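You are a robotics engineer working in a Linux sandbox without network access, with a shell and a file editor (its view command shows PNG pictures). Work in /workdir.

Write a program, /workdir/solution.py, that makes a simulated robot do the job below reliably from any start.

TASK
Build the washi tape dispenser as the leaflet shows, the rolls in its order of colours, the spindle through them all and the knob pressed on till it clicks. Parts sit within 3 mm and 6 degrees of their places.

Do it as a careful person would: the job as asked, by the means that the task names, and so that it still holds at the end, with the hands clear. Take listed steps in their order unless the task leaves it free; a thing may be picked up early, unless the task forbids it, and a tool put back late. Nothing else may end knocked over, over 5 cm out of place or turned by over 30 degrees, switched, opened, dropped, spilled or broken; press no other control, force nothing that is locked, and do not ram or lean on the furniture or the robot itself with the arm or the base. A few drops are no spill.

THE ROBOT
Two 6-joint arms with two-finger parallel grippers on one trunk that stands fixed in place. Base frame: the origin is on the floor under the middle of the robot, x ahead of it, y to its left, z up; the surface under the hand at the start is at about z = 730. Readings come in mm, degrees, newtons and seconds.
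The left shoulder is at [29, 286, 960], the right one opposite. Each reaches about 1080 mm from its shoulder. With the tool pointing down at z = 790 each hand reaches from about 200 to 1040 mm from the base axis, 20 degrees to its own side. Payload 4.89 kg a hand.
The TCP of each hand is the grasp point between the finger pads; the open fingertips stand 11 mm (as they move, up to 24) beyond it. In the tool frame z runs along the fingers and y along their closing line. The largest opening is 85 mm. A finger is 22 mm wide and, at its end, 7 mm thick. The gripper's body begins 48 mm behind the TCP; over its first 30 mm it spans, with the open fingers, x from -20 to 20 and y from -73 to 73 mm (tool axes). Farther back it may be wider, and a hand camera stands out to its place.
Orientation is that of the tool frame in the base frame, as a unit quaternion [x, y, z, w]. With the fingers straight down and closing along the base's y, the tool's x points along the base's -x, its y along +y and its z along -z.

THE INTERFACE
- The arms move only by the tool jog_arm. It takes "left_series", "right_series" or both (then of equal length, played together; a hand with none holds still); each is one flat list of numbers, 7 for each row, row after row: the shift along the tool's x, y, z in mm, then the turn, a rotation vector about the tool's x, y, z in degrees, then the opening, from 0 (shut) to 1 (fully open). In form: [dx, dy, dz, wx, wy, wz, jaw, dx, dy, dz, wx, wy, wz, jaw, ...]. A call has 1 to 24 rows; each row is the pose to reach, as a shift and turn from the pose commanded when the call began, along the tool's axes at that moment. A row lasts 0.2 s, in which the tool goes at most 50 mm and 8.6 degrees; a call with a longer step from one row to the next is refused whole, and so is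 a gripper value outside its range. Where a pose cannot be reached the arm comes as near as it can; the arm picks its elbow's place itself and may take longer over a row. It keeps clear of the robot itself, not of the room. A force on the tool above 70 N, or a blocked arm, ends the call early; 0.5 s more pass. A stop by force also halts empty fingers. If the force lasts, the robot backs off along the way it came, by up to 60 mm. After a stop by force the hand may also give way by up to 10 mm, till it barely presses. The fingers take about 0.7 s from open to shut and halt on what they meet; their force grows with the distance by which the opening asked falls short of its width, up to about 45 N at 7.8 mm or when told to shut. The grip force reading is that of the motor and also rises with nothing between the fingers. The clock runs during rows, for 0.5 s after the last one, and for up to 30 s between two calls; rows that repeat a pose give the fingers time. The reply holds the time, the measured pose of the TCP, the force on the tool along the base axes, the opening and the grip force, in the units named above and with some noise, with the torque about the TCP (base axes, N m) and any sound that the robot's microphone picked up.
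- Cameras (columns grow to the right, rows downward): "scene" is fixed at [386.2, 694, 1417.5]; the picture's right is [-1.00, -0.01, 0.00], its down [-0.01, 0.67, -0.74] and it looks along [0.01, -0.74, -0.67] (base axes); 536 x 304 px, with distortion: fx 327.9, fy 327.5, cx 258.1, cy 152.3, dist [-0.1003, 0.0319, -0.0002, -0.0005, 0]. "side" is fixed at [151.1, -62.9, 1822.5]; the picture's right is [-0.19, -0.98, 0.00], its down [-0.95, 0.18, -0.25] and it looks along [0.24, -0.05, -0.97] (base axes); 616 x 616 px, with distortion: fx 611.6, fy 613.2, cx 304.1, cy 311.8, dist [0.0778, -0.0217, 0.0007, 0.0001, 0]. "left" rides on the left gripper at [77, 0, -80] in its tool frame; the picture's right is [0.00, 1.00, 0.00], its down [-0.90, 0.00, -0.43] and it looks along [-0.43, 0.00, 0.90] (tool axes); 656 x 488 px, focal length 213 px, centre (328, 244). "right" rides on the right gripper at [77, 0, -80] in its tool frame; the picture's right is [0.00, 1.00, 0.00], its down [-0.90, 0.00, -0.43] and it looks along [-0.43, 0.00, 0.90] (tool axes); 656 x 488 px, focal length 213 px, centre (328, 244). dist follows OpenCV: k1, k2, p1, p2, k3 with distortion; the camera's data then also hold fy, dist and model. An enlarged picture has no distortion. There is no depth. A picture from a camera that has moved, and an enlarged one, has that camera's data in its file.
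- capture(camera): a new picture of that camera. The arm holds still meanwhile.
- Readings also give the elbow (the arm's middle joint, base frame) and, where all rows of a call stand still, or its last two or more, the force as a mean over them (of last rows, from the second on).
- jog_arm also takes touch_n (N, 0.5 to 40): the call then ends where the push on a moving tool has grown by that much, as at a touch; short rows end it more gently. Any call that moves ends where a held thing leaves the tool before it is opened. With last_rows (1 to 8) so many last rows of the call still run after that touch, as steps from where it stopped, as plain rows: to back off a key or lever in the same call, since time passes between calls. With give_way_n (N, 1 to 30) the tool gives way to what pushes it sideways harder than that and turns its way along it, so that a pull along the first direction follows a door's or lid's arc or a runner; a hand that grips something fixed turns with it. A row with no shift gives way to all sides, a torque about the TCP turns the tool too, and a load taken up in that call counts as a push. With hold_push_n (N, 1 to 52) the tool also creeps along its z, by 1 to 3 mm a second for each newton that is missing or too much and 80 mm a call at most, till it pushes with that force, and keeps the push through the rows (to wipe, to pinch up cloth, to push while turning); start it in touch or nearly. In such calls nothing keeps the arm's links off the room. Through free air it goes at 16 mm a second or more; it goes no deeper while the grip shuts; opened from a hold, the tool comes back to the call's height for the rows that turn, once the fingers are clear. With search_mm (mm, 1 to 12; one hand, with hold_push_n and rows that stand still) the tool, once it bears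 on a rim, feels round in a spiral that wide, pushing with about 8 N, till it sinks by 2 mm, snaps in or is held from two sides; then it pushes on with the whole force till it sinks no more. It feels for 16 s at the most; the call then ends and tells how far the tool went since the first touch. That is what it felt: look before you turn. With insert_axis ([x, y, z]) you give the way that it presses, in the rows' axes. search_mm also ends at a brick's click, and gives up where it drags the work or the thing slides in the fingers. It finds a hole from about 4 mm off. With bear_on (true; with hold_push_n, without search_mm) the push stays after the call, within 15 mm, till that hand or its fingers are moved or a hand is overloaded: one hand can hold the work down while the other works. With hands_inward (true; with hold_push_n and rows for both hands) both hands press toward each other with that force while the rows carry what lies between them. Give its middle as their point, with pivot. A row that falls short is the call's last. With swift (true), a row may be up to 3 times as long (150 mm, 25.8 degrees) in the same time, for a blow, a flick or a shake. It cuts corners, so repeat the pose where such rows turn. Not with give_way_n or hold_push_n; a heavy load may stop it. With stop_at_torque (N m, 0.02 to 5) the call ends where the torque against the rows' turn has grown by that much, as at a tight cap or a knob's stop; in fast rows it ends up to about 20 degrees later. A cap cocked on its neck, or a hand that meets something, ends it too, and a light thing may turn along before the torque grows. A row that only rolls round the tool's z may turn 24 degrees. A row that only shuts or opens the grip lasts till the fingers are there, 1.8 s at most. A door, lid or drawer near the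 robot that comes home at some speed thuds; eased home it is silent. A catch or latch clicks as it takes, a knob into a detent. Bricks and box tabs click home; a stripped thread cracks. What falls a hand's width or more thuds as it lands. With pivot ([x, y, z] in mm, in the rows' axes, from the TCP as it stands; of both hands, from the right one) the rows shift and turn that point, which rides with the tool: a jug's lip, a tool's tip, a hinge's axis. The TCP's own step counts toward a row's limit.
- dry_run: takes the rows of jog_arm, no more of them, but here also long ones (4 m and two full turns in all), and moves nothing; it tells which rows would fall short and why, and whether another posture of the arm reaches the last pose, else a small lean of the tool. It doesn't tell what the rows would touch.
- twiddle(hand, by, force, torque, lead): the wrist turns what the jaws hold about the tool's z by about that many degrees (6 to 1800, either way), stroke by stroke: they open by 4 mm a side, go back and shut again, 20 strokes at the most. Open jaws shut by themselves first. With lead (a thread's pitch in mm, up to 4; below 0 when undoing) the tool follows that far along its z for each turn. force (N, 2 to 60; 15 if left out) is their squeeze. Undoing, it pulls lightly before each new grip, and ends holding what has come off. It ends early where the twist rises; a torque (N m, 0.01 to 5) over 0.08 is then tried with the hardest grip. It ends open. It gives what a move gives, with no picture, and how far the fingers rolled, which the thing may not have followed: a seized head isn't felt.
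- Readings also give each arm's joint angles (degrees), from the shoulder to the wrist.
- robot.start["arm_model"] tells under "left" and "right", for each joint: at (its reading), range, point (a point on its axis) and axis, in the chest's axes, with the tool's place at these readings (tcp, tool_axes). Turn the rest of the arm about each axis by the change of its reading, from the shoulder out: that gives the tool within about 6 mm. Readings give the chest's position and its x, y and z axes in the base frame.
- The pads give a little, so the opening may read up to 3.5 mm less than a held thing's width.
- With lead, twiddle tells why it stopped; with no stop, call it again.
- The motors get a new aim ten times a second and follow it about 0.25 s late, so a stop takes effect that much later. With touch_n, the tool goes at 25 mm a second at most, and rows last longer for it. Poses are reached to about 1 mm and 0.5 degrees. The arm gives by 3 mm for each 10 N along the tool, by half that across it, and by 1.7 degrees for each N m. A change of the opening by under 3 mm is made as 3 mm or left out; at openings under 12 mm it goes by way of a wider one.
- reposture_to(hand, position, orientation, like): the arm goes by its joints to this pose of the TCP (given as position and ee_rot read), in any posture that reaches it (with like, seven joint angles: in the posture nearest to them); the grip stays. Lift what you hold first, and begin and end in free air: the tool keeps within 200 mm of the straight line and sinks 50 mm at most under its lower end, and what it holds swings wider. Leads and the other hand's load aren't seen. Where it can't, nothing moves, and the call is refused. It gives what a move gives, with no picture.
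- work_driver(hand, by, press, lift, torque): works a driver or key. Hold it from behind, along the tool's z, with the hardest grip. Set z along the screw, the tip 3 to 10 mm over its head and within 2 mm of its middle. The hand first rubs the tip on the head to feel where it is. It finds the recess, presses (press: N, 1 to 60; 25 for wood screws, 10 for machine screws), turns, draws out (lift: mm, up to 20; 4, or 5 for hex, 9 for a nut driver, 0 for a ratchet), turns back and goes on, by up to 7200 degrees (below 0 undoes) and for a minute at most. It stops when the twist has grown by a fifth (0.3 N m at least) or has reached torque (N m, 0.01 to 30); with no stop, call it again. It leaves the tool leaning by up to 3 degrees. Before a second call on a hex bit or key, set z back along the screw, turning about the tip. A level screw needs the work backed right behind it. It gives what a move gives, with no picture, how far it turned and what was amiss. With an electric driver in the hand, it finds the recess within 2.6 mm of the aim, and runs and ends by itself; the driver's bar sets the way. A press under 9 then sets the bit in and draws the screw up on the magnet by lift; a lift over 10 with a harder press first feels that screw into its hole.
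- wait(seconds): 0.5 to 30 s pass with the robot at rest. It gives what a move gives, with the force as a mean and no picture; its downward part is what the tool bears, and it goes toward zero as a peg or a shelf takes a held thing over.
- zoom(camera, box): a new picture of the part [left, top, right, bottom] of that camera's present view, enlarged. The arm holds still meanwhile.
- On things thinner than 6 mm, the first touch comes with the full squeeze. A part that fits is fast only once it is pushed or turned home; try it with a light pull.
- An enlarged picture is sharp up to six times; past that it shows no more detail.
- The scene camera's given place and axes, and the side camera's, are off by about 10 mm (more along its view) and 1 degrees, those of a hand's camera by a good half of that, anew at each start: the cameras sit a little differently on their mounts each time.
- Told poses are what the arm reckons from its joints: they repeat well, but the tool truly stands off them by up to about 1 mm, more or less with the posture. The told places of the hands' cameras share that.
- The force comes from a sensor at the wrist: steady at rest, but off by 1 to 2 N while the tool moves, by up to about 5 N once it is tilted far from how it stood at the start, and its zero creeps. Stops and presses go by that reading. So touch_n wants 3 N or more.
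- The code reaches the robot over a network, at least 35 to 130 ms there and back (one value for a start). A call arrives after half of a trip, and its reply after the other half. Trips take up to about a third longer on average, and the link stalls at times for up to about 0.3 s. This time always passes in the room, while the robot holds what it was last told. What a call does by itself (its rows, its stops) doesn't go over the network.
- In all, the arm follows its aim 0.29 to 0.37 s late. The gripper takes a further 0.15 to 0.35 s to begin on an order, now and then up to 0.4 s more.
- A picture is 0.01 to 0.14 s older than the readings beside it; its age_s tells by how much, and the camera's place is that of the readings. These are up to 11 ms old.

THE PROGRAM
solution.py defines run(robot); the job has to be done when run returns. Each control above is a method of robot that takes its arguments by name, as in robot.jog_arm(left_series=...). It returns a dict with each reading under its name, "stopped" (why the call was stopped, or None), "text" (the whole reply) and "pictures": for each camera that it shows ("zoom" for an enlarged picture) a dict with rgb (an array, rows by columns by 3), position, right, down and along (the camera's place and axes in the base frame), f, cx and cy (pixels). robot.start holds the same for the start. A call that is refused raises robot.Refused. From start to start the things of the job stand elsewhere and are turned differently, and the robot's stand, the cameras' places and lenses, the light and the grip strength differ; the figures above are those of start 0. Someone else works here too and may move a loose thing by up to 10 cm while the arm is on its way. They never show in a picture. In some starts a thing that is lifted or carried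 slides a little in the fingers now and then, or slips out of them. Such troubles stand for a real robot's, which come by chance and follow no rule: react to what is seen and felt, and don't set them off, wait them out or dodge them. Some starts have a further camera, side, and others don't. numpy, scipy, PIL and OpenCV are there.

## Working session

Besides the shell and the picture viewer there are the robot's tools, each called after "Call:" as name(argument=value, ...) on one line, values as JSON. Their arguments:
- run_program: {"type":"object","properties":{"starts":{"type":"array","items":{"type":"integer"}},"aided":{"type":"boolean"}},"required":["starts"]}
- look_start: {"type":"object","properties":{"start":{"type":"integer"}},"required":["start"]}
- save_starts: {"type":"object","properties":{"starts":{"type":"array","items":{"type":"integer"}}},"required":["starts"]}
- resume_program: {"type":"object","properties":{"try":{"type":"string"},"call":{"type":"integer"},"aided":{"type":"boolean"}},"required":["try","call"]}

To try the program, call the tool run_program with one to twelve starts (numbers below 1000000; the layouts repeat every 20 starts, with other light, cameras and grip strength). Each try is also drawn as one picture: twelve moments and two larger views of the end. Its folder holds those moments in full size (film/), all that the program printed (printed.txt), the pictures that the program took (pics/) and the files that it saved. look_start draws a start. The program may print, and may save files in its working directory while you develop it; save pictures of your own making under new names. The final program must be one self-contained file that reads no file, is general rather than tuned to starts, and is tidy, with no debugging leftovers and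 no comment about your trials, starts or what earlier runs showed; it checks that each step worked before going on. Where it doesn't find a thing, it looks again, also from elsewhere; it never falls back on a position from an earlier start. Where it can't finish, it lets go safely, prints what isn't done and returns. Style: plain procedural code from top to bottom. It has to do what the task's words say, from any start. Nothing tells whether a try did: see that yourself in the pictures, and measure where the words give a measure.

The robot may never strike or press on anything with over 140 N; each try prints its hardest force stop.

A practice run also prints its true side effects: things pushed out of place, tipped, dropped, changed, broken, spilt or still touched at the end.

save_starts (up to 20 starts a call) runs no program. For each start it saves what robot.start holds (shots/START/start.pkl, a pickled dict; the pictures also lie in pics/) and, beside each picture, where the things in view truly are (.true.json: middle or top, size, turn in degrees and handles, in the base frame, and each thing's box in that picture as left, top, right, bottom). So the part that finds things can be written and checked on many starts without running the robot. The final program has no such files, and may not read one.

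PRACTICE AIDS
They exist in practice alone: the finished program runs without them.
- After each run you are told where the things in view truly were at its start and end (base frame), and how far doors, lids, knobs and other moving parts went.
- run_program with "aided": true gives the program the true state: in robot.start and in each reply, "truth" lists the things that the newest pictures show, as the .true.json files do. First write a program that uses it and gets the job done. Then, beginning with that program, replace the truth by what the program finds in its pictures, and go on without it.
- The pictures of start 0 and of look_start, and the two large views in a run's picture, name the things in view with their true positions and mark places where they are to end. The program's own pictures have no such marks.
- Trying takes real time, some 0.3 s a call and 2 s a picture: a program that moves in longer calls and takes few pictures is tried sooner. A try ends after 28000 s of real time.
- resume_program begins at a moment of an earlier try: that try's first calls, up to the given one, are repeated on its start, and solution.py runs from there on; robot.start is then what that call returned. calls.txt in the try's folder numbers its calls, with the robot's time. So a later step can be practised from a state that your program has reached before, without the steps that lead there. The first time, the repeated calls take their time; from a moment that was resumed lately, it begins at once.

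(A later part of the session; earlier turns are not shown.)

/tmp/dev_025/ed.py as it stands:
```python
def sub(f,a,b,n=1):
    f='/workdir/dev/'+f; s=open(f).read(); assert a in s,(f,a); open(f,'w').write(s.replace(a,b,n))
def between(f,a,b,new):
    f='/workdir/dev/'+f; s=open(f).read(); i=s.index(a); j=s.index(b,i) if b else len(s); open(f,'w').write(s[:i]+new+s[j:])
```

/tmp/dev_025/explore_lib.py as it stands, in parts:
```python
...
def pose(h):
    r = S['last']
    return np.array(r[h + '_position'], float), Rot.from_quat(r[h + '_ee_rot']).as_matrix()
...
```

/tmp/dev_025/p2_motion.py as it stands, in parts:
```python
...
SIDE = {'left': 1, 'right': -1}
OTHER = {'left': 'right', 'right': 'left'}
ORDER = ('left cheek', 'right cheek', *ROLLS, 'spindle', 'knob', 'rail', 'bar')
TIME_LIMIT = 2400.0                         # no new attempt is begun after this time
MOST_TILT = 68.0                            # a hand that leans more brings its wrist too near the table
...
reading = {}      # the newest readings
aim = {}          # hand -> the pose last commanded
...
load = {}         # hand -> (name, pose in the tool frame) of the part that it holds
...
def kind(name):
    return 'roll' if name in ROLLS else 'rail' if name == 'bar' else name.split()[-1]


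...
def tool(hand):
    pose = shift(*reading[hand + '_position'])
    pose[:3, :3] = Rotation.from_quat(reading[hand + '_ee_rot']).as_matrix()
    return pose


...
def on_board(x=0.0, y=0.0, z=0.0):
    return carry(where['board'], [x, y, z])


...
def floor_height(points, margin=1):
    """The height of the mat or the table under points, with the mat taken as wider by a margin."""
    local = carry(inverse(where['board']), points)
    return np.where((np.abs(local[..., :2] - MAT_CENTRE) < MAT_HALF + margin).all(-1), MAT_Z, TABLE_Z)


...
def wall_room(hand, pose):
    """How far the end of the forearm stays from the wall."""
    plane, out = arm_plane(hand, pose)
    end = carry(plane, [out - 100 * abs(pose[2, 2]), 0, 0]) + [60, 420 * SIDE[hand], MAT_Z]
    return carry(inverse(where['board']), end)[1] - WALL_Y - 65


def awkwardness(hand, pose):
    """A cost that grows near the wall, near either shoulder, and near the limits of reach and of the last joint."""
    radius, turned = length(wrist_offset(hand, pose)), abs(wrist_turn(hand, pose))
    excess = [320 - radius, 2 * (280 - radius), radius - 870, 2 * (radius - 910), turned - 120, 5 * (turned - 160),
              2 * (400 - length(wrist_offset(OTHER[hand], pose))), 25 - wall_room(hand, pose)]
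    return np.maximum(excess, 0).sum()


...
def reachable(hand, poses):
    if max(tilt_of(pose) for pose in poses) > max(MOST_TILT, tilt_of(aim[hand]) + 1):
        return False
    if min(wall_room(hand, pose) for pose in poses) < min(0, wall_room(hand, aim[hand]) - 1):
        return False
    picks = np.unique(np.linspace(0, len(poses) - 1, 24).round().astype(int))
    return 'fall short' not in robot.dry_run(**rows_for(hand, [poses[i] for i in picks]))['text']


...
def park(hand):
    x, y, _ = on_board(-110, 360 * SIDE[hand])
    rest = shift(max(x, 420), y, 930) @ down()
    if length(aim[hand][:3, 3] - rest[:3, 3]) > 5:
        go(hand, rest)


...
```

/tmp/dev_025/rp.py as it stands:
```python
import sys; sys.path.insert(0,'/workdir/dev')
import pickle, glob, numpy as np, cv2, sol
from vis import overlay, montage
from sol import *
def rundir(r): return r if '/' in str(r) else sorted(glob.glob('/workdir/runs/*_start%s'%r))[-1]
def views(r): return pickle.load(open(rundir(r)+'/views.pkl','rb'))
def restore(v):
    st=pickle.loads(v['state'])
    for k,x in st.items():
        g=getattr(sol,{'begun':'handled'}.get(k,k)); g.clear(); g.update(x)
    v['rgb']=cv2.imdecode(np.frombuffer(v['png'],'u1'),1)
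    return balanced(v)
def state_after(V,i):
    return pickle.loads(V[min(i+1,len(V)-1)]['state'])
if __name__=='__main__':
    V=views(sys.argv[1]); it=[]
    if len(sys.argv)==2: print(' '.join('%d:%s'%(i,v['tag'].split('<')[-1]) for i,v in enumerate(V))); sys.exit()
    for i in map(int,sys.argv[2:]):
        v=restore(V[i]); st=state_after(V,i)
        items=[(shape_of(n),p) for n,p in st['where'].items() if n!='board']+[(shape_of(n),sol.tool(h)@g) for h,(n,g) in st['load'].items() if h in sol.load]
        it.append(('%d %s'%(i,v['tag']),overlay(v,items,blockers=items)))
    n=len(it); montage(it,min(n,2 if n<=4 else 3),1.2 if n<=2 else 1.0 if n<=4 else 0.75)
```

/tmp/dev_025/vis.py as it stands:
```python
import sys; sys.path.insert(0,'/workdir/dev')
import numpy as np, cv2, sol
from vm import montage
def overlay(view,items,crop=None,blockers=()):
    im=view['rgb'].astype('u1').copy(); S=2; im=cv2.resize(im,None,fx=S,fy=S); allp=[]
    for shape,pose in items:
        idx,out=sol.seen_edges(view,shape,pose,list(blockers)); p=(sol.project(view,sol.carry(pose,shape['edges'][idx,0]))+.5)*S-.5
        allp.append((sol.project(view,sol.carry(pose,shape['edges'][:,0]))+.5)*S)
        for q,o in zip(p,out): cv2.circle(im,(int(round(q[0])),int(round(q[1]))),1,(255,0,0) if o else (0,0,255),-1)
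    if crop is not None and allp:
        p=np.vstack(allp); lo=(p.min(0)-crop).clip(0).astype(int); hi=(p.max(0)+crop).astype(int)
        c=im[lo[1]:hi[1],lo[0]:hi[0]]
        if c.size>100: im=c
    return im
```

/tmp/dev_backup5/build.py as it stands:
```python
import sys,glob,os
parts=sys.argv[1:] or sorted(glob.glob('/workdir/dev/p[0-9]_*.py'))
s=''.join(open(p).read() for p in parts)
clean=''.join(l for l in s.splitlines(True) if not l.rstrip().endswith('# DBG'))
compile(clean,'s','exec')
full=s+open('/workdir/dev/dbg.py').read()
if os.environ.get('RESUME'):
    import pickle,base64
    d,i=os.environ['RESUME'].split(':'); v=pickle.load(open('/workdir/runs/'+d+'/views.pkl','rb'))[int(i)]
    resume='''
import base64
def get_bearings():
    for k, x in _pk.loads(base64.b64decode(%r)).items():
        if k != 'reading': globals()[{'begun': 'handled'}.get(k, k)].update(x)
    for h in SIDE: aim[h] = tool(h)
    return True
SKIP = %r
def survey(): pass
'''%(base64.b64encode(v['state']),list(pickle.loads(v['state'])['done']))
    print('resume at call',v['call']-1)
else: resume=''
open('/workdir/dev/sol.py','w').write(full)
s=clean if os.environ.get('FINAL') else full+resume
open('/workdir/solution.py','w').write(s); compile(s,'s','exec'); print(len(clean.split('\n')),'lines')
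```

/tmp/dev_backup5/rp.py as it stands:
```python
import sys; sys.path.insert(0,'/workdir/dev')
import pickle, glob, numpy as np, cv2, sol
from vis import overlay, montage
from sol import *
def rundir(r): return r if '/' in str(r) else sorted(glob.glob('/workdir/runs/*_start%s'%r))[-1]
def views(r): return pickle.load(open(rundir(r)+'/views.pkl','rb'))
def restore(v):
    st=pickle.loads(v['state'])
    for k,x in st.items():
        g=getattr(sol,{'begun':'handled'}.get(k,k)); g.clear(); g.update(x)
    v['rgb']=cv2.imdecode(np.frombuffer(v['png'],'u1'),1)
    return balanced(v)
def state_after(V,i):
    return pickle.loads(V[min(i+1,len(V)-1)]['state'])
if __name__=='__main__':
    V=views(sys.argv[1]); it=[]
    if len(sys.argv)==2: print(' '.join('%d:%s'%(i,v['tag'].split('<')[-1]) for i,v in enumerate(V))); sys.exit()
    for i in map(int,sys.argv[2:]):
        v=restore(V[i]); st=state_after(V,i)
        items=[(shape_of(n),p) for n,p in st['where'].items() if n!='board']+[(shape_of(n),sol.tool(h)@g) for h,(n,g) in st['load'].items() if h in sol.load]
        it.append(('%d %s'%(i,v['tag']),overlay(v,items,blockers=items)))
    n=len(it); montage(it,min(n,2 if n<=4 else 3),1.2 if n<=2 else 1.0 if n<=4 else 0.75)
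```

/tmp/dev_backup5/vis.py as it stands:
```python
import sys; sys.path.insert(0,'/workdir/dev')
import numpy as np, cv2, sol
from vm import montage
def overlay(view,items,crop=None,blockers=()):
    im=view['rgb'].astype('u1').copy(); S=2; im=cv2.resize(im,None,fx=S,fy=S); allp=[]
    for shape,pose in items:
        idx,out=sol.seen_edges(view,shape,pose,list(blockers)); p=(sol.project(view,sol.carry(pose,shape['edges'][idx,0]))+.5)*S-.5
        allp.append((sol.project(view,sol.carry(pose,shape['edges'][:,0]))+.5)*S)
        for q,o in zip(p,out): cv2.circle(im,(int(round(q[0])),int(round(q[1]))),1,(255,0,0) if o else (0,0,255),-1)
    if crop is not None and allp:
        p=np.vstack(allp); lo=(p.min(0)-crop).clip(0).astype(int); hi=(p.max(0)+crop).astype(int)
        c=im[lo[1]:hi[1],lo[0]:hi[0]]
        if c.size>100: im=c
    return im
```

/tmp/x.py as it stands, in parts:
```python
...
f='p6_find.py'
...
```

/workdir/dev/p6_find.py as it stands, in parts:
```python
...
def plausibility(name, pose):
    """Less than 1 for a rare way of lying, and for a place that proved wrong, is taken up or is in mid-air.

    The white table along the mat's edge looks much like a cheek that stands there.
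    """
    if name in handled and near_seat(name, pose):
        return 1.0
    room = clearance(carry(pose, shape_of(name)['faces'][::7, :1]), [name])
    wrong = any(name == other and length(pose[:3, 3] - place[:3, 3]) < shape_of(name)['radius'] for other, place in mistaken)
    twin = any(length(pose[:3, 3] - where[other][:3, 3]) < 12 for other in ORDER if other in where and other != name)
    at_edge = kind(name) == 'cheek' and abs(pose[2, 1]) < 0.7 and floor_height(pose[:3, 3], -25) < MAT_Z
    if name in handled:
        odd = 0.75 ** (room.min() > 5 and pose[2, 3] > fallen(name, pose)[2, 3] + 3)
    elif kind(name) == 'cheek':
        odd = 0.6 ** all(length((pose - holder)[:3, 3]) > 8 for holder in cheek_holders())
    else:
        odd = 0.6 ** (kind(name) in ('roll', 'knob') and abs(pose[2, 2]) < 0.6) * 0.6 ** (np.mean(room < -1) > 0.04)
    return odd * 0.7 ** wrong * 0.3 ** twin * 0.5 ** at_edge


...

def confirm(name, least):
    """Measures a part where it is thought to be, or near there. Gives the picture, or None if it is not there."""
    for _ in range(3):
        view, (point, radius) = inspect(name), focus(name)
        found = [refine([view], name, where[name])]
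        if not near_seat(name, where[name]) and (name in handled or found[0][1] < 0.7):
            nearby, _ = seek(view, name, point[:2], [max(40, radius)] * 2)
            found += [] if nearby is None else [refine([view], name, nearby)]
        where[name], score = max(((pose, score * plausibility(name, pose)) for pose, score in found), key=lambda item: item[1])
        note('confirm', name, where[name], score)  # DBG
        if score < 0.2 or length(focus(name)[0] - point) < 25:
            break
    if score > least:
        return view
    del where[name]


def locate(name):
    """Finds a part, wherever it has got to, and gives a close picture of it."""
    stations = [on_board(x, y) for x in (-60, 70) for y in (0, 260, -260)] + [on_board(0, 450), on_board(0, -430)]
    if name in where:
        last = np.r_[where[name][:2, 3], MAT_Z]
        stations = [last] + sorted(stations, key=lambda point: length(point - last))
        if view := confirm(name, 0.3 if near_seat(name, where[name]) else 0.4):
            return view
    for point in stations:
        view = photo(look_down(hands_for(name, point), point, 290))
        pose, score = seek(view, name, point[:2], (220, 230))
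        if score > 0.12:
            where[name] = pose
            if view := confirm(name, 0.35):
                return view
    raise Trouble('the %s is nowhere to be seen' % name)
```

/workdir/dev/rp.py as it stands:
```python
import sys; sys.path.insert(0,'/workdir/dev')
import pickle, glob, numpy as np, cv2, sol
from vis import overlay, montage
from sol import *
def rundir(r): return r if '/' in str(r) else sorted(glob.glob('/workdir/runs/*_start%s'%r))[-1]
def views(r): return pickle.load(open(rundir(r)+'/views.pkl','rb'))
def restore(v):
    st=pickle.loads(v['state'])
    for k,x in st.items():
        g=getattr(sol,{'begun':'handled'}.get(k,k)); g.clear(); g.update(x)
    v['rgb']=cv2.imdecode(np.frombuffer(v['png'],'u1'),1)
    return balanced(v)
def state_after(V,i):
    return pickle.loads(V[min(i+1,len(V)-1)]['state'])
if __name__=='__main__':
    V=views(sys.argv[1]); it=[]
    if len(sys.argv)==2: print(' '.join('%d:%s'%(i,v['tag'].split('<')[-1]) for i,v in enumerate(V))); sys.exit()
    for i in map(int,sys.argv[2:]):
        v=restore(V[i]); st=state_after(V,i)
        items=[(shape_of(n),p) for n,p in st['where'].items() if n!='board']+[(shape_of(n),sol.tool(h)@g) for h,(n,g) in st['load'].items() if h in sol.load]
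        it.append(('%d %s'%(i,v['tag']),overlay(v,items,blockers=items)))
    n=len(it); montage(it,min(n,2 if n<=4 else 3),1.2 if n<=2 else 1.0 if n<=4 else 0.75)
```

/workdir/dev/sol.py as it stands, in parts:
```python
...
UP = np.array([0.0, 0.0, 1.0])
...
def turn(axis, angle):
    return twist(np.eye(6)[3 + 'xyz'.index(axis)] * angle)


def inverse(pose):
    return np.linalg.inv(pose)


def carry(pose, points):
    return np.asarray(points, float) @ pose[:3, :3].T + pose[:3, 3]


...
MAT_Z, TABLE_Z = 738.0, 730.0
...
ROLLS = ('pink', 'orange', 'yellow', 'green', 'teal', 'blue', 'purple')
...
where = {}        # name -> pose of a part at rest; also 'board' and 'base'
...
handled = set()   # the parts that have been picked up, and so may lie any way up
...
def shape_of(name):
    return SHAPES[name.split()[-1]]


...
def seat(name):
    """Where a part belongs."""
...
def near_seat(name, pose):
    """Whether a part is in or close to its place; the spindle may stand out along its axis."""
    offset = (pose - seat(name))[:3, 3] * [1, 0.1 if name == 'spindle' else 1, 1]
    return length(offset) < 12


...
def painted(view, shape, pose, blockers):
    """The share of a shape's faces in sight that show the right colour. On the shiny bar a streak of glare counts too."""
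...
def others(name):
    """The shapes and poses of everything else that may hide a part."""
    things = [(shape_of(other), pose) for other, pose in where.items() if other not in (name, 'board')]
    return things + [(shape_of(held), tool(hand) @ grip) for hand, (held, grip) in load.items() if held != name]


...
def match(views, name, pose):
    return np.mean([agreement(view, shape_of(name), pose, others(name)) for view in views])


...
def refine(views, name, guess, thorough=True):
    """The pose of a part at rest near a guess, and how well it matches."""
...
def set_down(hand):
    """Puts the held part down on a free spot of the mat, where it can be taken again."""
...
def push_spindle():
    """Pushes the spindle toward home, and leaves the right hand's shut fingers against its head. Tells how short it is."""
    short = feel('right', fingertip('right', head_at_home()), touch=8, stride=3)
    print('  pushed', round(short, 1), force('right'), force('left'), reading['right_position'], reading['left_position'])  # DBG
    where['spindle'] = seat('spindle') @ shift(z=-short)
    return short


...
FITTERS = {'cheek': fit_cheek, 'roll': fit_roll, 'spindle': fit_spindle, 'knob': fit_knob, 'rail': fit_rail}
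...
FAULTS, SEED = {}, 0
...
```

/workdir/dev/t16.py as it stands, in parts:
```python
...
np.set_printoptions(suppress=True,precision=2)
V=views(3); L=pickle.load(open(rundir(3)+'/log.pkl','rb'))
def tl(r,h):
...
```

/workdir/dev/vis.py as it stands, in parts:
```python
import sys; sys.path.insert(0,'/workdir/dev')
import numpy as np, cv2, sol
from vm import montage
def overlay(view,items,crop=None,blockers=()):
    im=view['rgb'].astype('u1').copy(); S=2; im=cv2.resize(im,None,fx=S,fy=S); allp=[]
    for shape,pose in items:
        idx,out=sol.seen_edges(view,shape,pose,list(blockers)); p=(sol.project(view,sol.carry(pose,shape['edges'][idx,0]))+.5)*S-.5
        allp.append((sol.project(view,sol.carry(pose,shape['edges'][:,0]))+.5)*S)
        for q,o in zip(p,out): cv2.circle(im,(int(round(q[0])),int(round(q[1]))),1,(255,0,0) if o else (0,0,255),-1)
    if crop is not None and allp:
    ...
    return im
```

View /tmp/a.png

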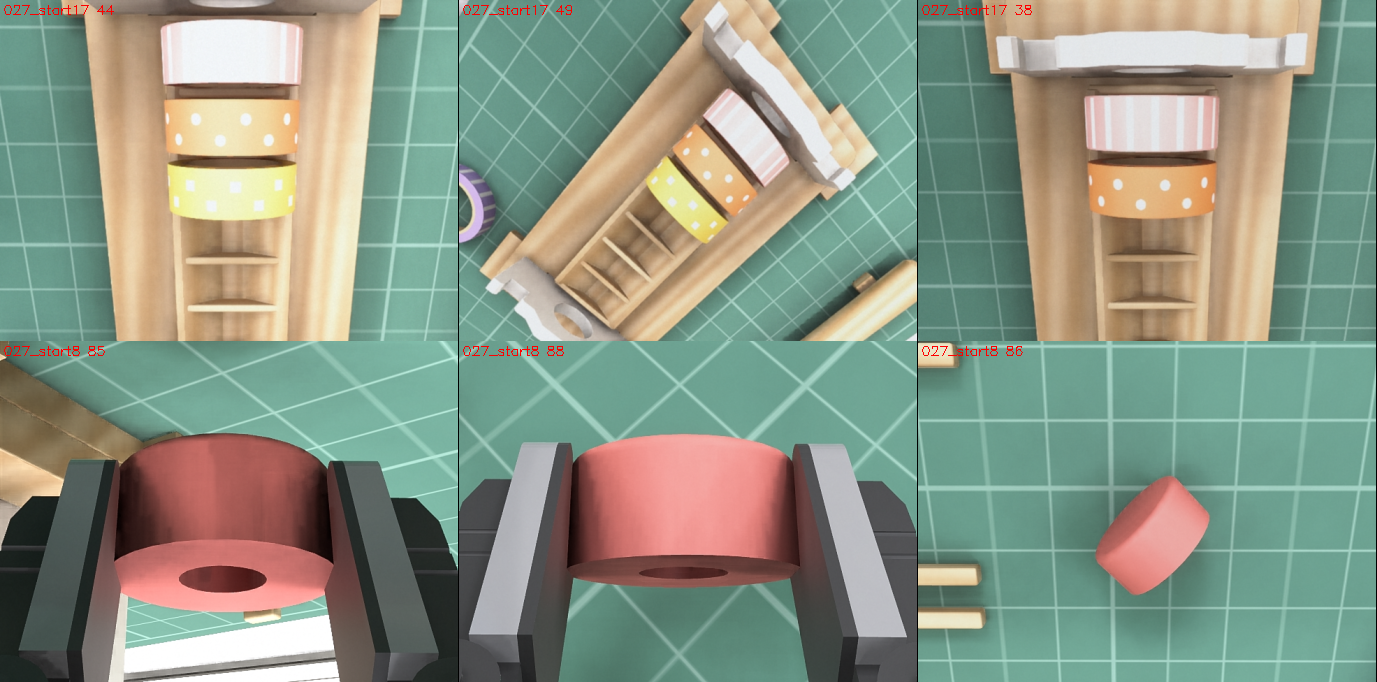

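```bash
cd /workdir; grep "confirm \(pink\|orange\|yellow\|green\|teal\|blue\|purple\) .*tilt \(8[5-9]\|9[0-5]\)" runs/02[0567]*/trace.txt | awk '$4<0.42{print $1,$3,$4}' | sed 's/runs.//; s/.trace.txt://' | tr '\n' ';'
cat > /tmp/s.py <<'E'
import sys,re; sys.path.insert(0,'/workdir/dev')
from rp import *
for r in sys.argv[1:]:
    V=views(r); out=[]
    L=open(r+'/trace.txt').read().split('\n'); seen=set()
    for a,l in zip(['','']+L,L):
        m=re.match(r'  confirm (\w+) ([\d.]+) .*tilt (\d+).* v(\d+)',l)
        if m and m[1] in ROLLS and 85<=int(m[3])<=95 and m[1] not in seen:
            n=m[1]; seen.add(n); v=restore(V[int(m[4])])
            if not near_seat(n,sol.where[n]): continue
            p,s=refine([v],n,sol.where[n],False); pa=painted(v,shape_of(n),p,others(n)); sol.where[n]=p
            e=''
            if n!='purple':
                k=ROLLS[ROLLS.index(n)+1]; sol.handled.add(k); q,s2=refine([v],k,seat(k),False); e='/%.2f'%s2
            out.append('%s %.2f(p%.2f)%s'%(n[:2],s,pa,e))
    print(r[5:],*out,flush=True)
E
(python3 /tmp/s.py runs/027_start{17,8,12,14} runs/026_start{60,61,62} > /tmp/o1 & python3 /tmp/s.py runs/026_start{63,64,66,67,69,75,78,79} > /tmp/o2; wait); echo; cat /tmp/o1 /tmp/o2
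```

```text
025_start41 purple 0.30;025_start41 purple 0.30;025_start53 purple 0.33;025_start53 purple 0.32;025_start53 purple 0.32;025_start53 purple 0.31;026_start61 purple 0.31;027_start1 purple 0.32;027_start1 purple 0.31;027_start1 purple 0.32;027_start12 pink 0.26;027_start12 yellow 0.41;027_start12 green 0.39;027_start12 purple 0.37;027_start13 purple 0.33;027_start13 purple 0.34;027_start13 purple 0.29;027_start17 yellow 0.30;027_start17 yellow 0.34;027_start17 yellow 0.12;027_start6 yellow 0.38;
027_start17 pi 0.58(p0.71)/0.07 or 0.67(p0.76)/0.06 ye 0.30(p0.36)/0.06
027_start8 pi 0.57(p0.68)/0.06 or 0.72(p0.85)/0.06 ye 0.61(p0.73)/0.05 gr 0.53(p0.64)/0.04 te 0.85(p0.89)/0.00 bl 0.85(p0.91)/0.03 pu 0.66(p0.71)
027_start12 pi 0.26(p0.33)/0.11 or 0.75(p0.87)/0.08 ye 0.41(p0.50)/0.10 gr 0.39(p0.49)/0.07 te 0.74(p0.86)/0.06 bl 0.69(p0.80)/0.07 pu 0.37(p0.46)
027_start14 pi 0.65(p0.77)/0.08 or 0.78(p0.90)/0.06 ye 0.47(p0.57)/0.07 gr 0.60(p0.71)/0.06 te 0.77(p0.87)/0.06 bl 0.74(p0.87)/0.06 pu 0.57(p0.66)
026_start60 or 0.80(p0.92)/0.07 ye 0.77(p0.88)/0.07 gr 0.55(p0.66)/0.07 te 0.72(p0.85)/0.05 bl 0.75(p0.87)/0.06 pu 0.68(p0.72)
026_start61 pi 0.62(p0.76)/0.09 or 0.78(p0.90)/0.07 ye 0.72(p0.85)/0.07 gr 0.62(p0.74)/0.07 te 0.68(p0.86)/0.05 bl 0.72(p0.88)/0.05
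026_start62 pi 0.54(p0.74)/0.07 or 0.70(p0.92)/0.06 ye 0.74(p0.86)/0.04 gr 0.62(p0.76)/0.05 te 0.68(p0.85)/0.06 bl 0.73(p0.87)/0.07 pu 0.61(p0.74)
026_start63 pi 0.58(p0.73)/0.07 or 0.73(p0.88)/0.05 ye 0.58(p0.84)/0.06 gr 0.49(p0.66)/0.06 te 0.83(p0.88)/0.06 bl 0.86(p0.91)/0.06 pu 0.66(p0.70)
026_start64 pi 0.62(p0.79)/0.08 or 0.80(p0.92)/0.06 ye 0.74(p0.88)/0.05 gr 0.61(p0.71)/0.07 te 0.79(p0.88)/0.06 bl 0.81(p0.89)/0.05 pu 0.60(p0.70)
026_start66 pi 0.58(p0.78)/0.08 or 0.67(p0.85)/0.05 ye 0.78(p0.90)/0.04 gr 0.61(p0.75)/0.05 te 0.83(p0.91)/0.00 bl 0.71(p0.85)/0.05 pu 0.66(p0.76)
026_start67 pi 0.51(p0.62)/0.08 or 0.75(p0.89)/0.06 ye 0.68(p0.82)/0.06 gr 0.61(p0.73)/0.06 te 0.73(p0.87)/0.05 bl 0.74(p0.86)/0.06 pu 0.51(p0.67)
026_start69 pi 0.51(p0.64)/0.09 or 0.75(p0.89)/0.06 ye 0.66(p0.78)/0.06 gr 0.57(p0.70)/0.06 te 0.78(p0.87)/0.05 bl 0.78(p0.88)/0.06 pu 0.53(p0.66)
026_start75 pi 0.55(p0.68)/0.06 or 0.75(p0.89)/0.05 ye 0.45(p0.55)/0.05 gr 0.59(p0.66)/0.05 te 0.77(p0.87)/0.06 bl 0.74(p0.89)/0.07 pu 0.64(p0.66)
026_start78 pi 0.61(p0.75)/0.09 or 0.76(p0.90)/0.06 ye 0.69(p0.83)/0.07 gr 0.57(p0.72)/0.06 te 0.77(p0.90)/0.07 bl 0.81(p0.90)/0.06 pu 0.59(p0.68)
026_start79 pi 0.60(p0.71)/0.09 or 0.72(p0.88)/0.07 ye 0.67(p0.83)/0.05 gr 0.53(p0.69)/0.05 te 0.70(p0.82)/0.05 bl 0.66(p0.83)/0.05 pu 0.55(p0.67)
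```

```bash
cd /workdir; for r in 026_start61 027_start13 025_start53 025_start41; do echo "== $r"; grep "survey purple\|confirm purple\|hover purple\|purple is" runs/$r/trace.txt | cut -c1-110; done; grep -h "  review" runs/027_start12/trace.txt runs/026_start6[019]/trace.txt; echo; grep -h "  survey" runs/02[567]*/trace.txt | awk '{n=$2; s=$3; if ($3=="cheek") next; if (s<0.25) print n,s}' | sort | tr '\n' ';'
```

```text
== 026_start61
  survey purple 0.24 [953. 530. 742.]
  confirm purple 0.31 [964.7 532.7 751.7] tilt 84  t496 v59 c342
  confirm purple 0.29 [964.5 534.4 751.9] tilt 82  t502 v61 c348
  confirm purple 0.31 [935.8 528.  751.5] tilt 88  t509 v63 c354
  confirm purple 0.92 [ 892.4 -287.   745.6] tilt 0  t534 v69 c374
  hover purple 0.87 [ 892.4 -287.   745.8] tilt 0  t536 v70 c377
  confirm purple 0.58 [815.3 -28.8 777.7] tilt 89  t587 v74 c408
== 027_start13
  survey purple 0.27 [854. 432. 741.]
  confirm purple 0.33 [835.2 428.1 751.9] tilt 88 [-38.8 802.1   6.9] t569 v66 c385
  confirm purple 0.34 [835.2 428.2 751.5] tilt 91 [-38.8 802.2   6.5] t575 v68 c391
  confirm purple 0.32 [834.9 427.7 751.9] tilt 83 [-39.1 801.7   6.9] t578 v69 c394
  confirm purple 0.31 [864.  432.6 751.6] tilt 83 [-10.  806.6   6.6] t585 v71 c400
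  confirm purple 0.29 [834.6 430.5 751.5] tilt 88 [-39.4 804.5   6.5] t594 v73 c406
  confirm purple 0.31 [835.3 426.6 752. ] tilt 82 [-38.7 800.6   7. ] t611 v75 c416
  confirm purple 0.96 [ 874.2 -373.   745.7] tilt 0 [0.2 1.  0.7] t629 v79 c430
  hover purple 0.89 [ 874.2 -373.   745. ] tilt 0 [ 0.2  1.  -0. ] t632 v80 c433
  confirm purple 0.44 [ 714.8 -129.1  778.3] tilt 90 [-0.2 -1.1 -0.7] t677 v84 c463
== 025_start53
  survey purple 0.27 [853. 431. 742.]
  confirm purple 0.33 [835.3 428.6 751.6] tilt 89  t502 v63 c343
  confirm purple 0.32 [864.1 434.7 751.6] tilt 88  t508 v65 c349
  confirm purple 0.32 [864.1 435.4 751.7] tilt 85  t515 v67 c355
  confirm purple 0.31 [864.2 435.5 751.7] tilt 85  t524 v69 c361
  confirm purple 0.27 [846.3 430.2 737.5] tilt 0  t542 v71 c371
  confirm purple 0.94 [ 873.2 -373.9  745.6] tilt 0  t560 v75 c385
  hover purple 0.88 [ 873.3 -373.8  745.7] tilt 0  t563 v76 c388
  confirm purple 0.60 [ 714.9 -128.9  777.5] tilt 90  t631 v82 c430
== 025_start41
  survey purple 0.24 [953. 532. 742.]
  confirm purple 0.30 [964.6 532.7 751.6] tilt 84  t484 v56 c334
  confirm purple 0.30 [935.8 527.6 751.5] tilt 85  t490 v58 c340
  confirm purple 0.31 [964.3 534.5 751.6] tilt 84  t493 v59 c343
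  confirm purple 0.29 [964.  535.1 752. ] tilt 81  t496 v60 c346
  confirm purple 0.30 [936.  527.3 752.3] tilt 87  t502 v62 c352
  confirm purple 0.92 [ 892.3 -288.7  745.6] tilt 0  t525 v68 c372
  hover purple 0.86 [ 892.2 -288.6  745.4] tilt 0  t528 v69 c375
  confirm purple 0.60 [815.3 -27.  777.7] tilt 89  t579 v73 c406
  review {'left cheek': 0.46, 'right cheek': 0.79, 'pink': 0.59, 'orange': 0.69, 'yellow': 0.77, 'green': 0.58, 'teal': 0.78, 'blue': 0.81, 'purple': 0.52}
  review {'spindle': 0.68, 'knob': 0.97, 'rail': 0.96, 'bar': 1.0}
  review {'left cheek': 0.48, 'right cheek': 0.89, 'pink': 0.62, 'orange': 0.6, 'yellow': 0.75, 'green': 0.63, 'teal': 0.74, 'blue': 0.77, 'purple': 0.57}
  review {'spindle': 0.6, 'knob': 0.95, 'rail': 0.86, 'bar': 0.96}
  review {'left cheek': 0.75, 'right cheek': 0.87, 'pink': 0.49, 'orange': 0.67, 'yellow': 0.57, 'green': 0.54, 'teal': 0.61, 'blue': 0.73, 'purple': 0.54}
  review {'spindle': 0.35, 'knob': 0.92, 'rail': 0.97, 'bar': 1.0}
  review {'left cheek': 0.41, 'right cheek': 0.87, 'pink': 0.5, 'orange': 0.56, 'yellow': 0.66, 'green': 0.71, 'teal': 0.79, 'blue': 0.79, 'purple': 0.52}
  review {'spindle': 0.62, 'knob': 0.96, 'rail': 0.98, 'bar': 0.99}

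blue 0.21;blue 0.21;pink 0.22;purple 0.23;purple 0.24;purple 0.24;teal 0.12;teal 0.18;teal 0.21;teal 0.22;teal 0.23;teal 0.24;
```

```bash
cd /workdir/dev; cat > /tmp/x.py <<'E'
from ed import *
f='p6_find.py'
sub(f,'''    The white table along the mat's edge looks much like a cheek that stands there.
''','''    The white table along the mat's edge looks much like a standing cheek, and the tins and reels farther out like rolls.
''')
sub(f,'''    if name in handled:
        odd = 0.75''','''    far_out = floor_height(pose[:3, 3], 70) < MAT_Z
    if name in handled:
        odd = 0.75''')
sub(f,"0.3 ** twin * 0.5 ** at_edge\n","0.3 ** twin * 0.5 ** at_edge * 0.55 ** far_out\n")
sub(f,'''def confirm(name, least):''','''def facing_like(pose, before):
    """A knob's outline is the same either way round. It is taken to face up or, on its rim, as it did before."""
    return pose if pose[:3, 2] @ (before[:3, 2] + 2 * UP) > 0 else pose @ turn('x', 180)


def confirm(name, least):''')
sub(f,'''        where[name], score = max(((pose, score * plausibility(name, pose)) for pose, score in found), key=lambda item: item[1])
''','''        pose, score = max(((pose, score * plausibility(name, pose)) for pose, score in found), key=lambda item: item[1])
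        where[name] = facing_like(pose, where[name]) if name == 'knob' else pose
''')
sub(f,'''    if score > least:
        return view
''','''    if near_seat(name, where[name]):
        least = 0.2 if kind(name) == 'roll' else 0.3
    if score > least:
        return view
''')
sub(f,"confirm(name, 0.3 if near_seat(name, where[name]) else 0.4)","confirm(name, 0.4)")
f='p2_motion.py'
sub(f,'''TIME_LIMIT = ''','''PARK_Y = {'left': 430.0, 'right': -360.0}   # where each hand waits along the board while the other works
TIME_LIMIT = ''')
sub(f,'''def awkwardness(hand, pose):
    """A cost that grows near the wall, near either shoulder, and near the limits of reach and of the last joint."""''',
'''def lane_room(hand, pose):
    """How much farther a hand may go toward the side where the other one waits."""
    y = carry(inverse(where['board']) @ pose, [[0, 0, 0], [0, 0, -242]])[:, 1]
    return (SIDE[hand] * (y - PARK_Y[OTHER[hand]])).min() - 210


def awkwardness(hand, pose):
    """A cost that grows near the wall, the shoulders, the other hand, and the limits of reach and of the last joint."""''')
sub(f,"25 - wall_room(hand, pose)]","25 - wall_room(hand, pose), -10 * lane_room(hand, pose)]")
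sub(f,'''    if min(wall_room(hand, pose) for pose in poses) < min(0, wall_room(hand, aim[hand]) - 1):
        return False
''','''    for room in [wall_room] if OTHER[hand] in load else [wall_room, lane_room]:
        if min(room(hand, pose) for pose in poses) < min(0, room(hand, aim[hand]) - 1):
            return False
''')
sub(f,"on_board(-110, 360 * SIDE[hand])","on_board(-110, PARK_Y[hand])")
E
PYTHONPATH=. python3 /tmp/x.py; cd ..; python3 dev/build.py
cat runs/02*/trace.txt | grep "  took" | awk '{print ($3=="cheek"? "cheek "$4 : $2" "$3)}' | sort | uniq -c | tr '\n' ';'; echo; grep "  pushed" runs/02*/trace.txt | awk '$3>1.5{print $1,$3}' | head
cat > /tmp/w.py <<'E'
import sys; sys.path.insert(0,'/workdir/dev')
from rp import *
from scipy.spatial.transform import Rotation as R
for r in sorted(glob.glob('/workdir/runs/02[567]_start*')):
    V=views(r); b=pickle.loads(V[12]['state'])['where']['board']; sol.where['board']=b
    L=pickle.load(open(r+'/log.pkl','rb')); m={'left':999,'right':999}
    for n,k,rep in L[12:]:
        if 'left_position' in rep:
            sol.reading.update(rep)
            o={h:lane_room(h,tool(h)) for h in SIDE}
            for h in SIDE:
                if SIDE[OTHER[h]]*(tool(OTHER[h])[1,3]-b[1,3])>330: m[h]=min(m[h],o[h])
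    print(r.split('/')[-1][2:].replace('_start',':'),round(m['left']),round(m['right']),end='; ')
E
python3 /tmp/w.py
```

```text
1686 lines
     54 bar left;     53 blue right;    115 cheek left;     48 green right;     70 knob left;     51 orange right;     54 pink right;     53 purple right;     67 rail left;     52 spindle right;     50 teal right;     52 yellow right;
runs/021_start1/trace.txt: 6.0
runs/021_start9/trace.txt: 6.4
runs/025_start41/trace.txt: 6.1
runs/026_start61/trace.txt: 5.4
runs/026_start75/trace.txt: 6.9
5:40 21 95; 5:41 20 147; 5:42 20 99; 5:43 20 34; 5:44 20 100; 5:45 20 95; 5:46 -90 92; 5:47 20 96; 5:48 20 95; 5:53 21 -16; 5:56 20 95; 5:58 19 66; 6:60 20 96; 6:61 20 143; 6:62 19 100; 6:63 19 36; 6:64 19 99; 6:66 20 91; 6:67 20 111; 6:69 20 94; 6:73 70 100; 6:75 20 100; 6:78 20 66; 6:79 20 98; 7:1 19 158; 7:12 20 99; 7:13 20 -17; 7:14 -32 95; 7:15 -78 100; 7:17 21 -48; 7:19 21 -16; 7:5 19 96; 7:6 20 92; 7:8 20 92; 
```

```bash
cd /workdir; for r in 026_start61 026_start75 025_start41; do echo "== $r"; grep -A5 -m1 "  fed" runs/$r/trace.txt | cut -c1-130; done
```

```text
== 026_start61
  fed 0 1 0.0 [-0.3 -0.3 -0.5]
  pushed 5.4 [-0.2 -1.8 -0.4] [-0.6  0.2 -0.3] [815.0, -89.1, 800.2] [815.1, 128.5, 819.1]
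  pushed 0.0 [ 0.4 -0.5 -0.3] [ 0.1 -0.5 -0.3] [815.3, -83.7, 800.1] [815.5, 85.6, 795.8]
  confirm spindle 0.59 [815.   25.1 779.7] tilt 89  t666 v79 c456
  seated? spindle [[-0.1, -1.3, 0.8]] 1.2
  confirm knob 0.95 [681.3 125.8 745.2] tilt 1  t673 v80 c461
== 026_start75
  fed 0 1 0.0 [ 0.3  0.8 -0.3]
  pushed 6.9 [-0.3 -1.5  0.2] [ 0.5  0.2 -0.4] [365.7, -240.1, 800.3] [365.3, -20.9, 819.7]
  pushed 0.0 [-0.4  0.   0. ] [ 0.4  0.  -0.4] [365.3, -233.0, 800.3] [365.5, -63.8, 796.3]
  confirm spindle 0.88 [ 365.6 -124.1  779. ] tilt 90  t628 v71 c430
  seated? spindle [[0.2, -1.0, 0.1]] 0.1
  confirm knob 0.96 [450.2 279.1 745.2] tilt 1  t634 v72 c435
== 025_start41
  fed 0 1 0.0 [-0.3 -0.9 -2.1]
  pushed 6.1 [-0.5 -1.4 -0.4] [-1.1  0.3  0.8] [814.6, -89.7, 800.1] [814.0, 129.2, 818.6]
  pushed 0.0 [-0.1 -0.3  0.1] [-0.3  0.   0. ] [814.0, -83.4, 799.5] [814.6, 85.5, 795.6]
  confirm spindle 0.54 [814.2  24.5 778.5] tilt 90  t655 v78 c454
  seated? spindle [[-0.1, -2.0, 0.0]] [-0. -0. -0.]
  confirm knob 0.96 [681.1 126.  745.8] tilt 0  t662 v79 c459
```

```bash
cd /workdir; cat > /tmp/extra.py <<'E'
FAULTS={'knob':.45}; SEED=5
_uh, _once = usual_hand, set()
def usual_hand(n):
    return 'left' if n in ROLLS else 'right' if kind(n) in ('cheek', 'rail') and n in handled else _uh(n)
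def _wrap(f):
    def g(hand):
        n = load[hand][0]
        if n not in _once:
            _once.add(n); return set_down(hand)
        return f(hand)
    return g
for _k in ('cheek', 'rail'): FITTERS[_k] = _wrap(FITTERS[_k])
E
EXTRA="$(cat /tmp/extra.py)" python3 dev/build.py
```

```text
1686 lines
```

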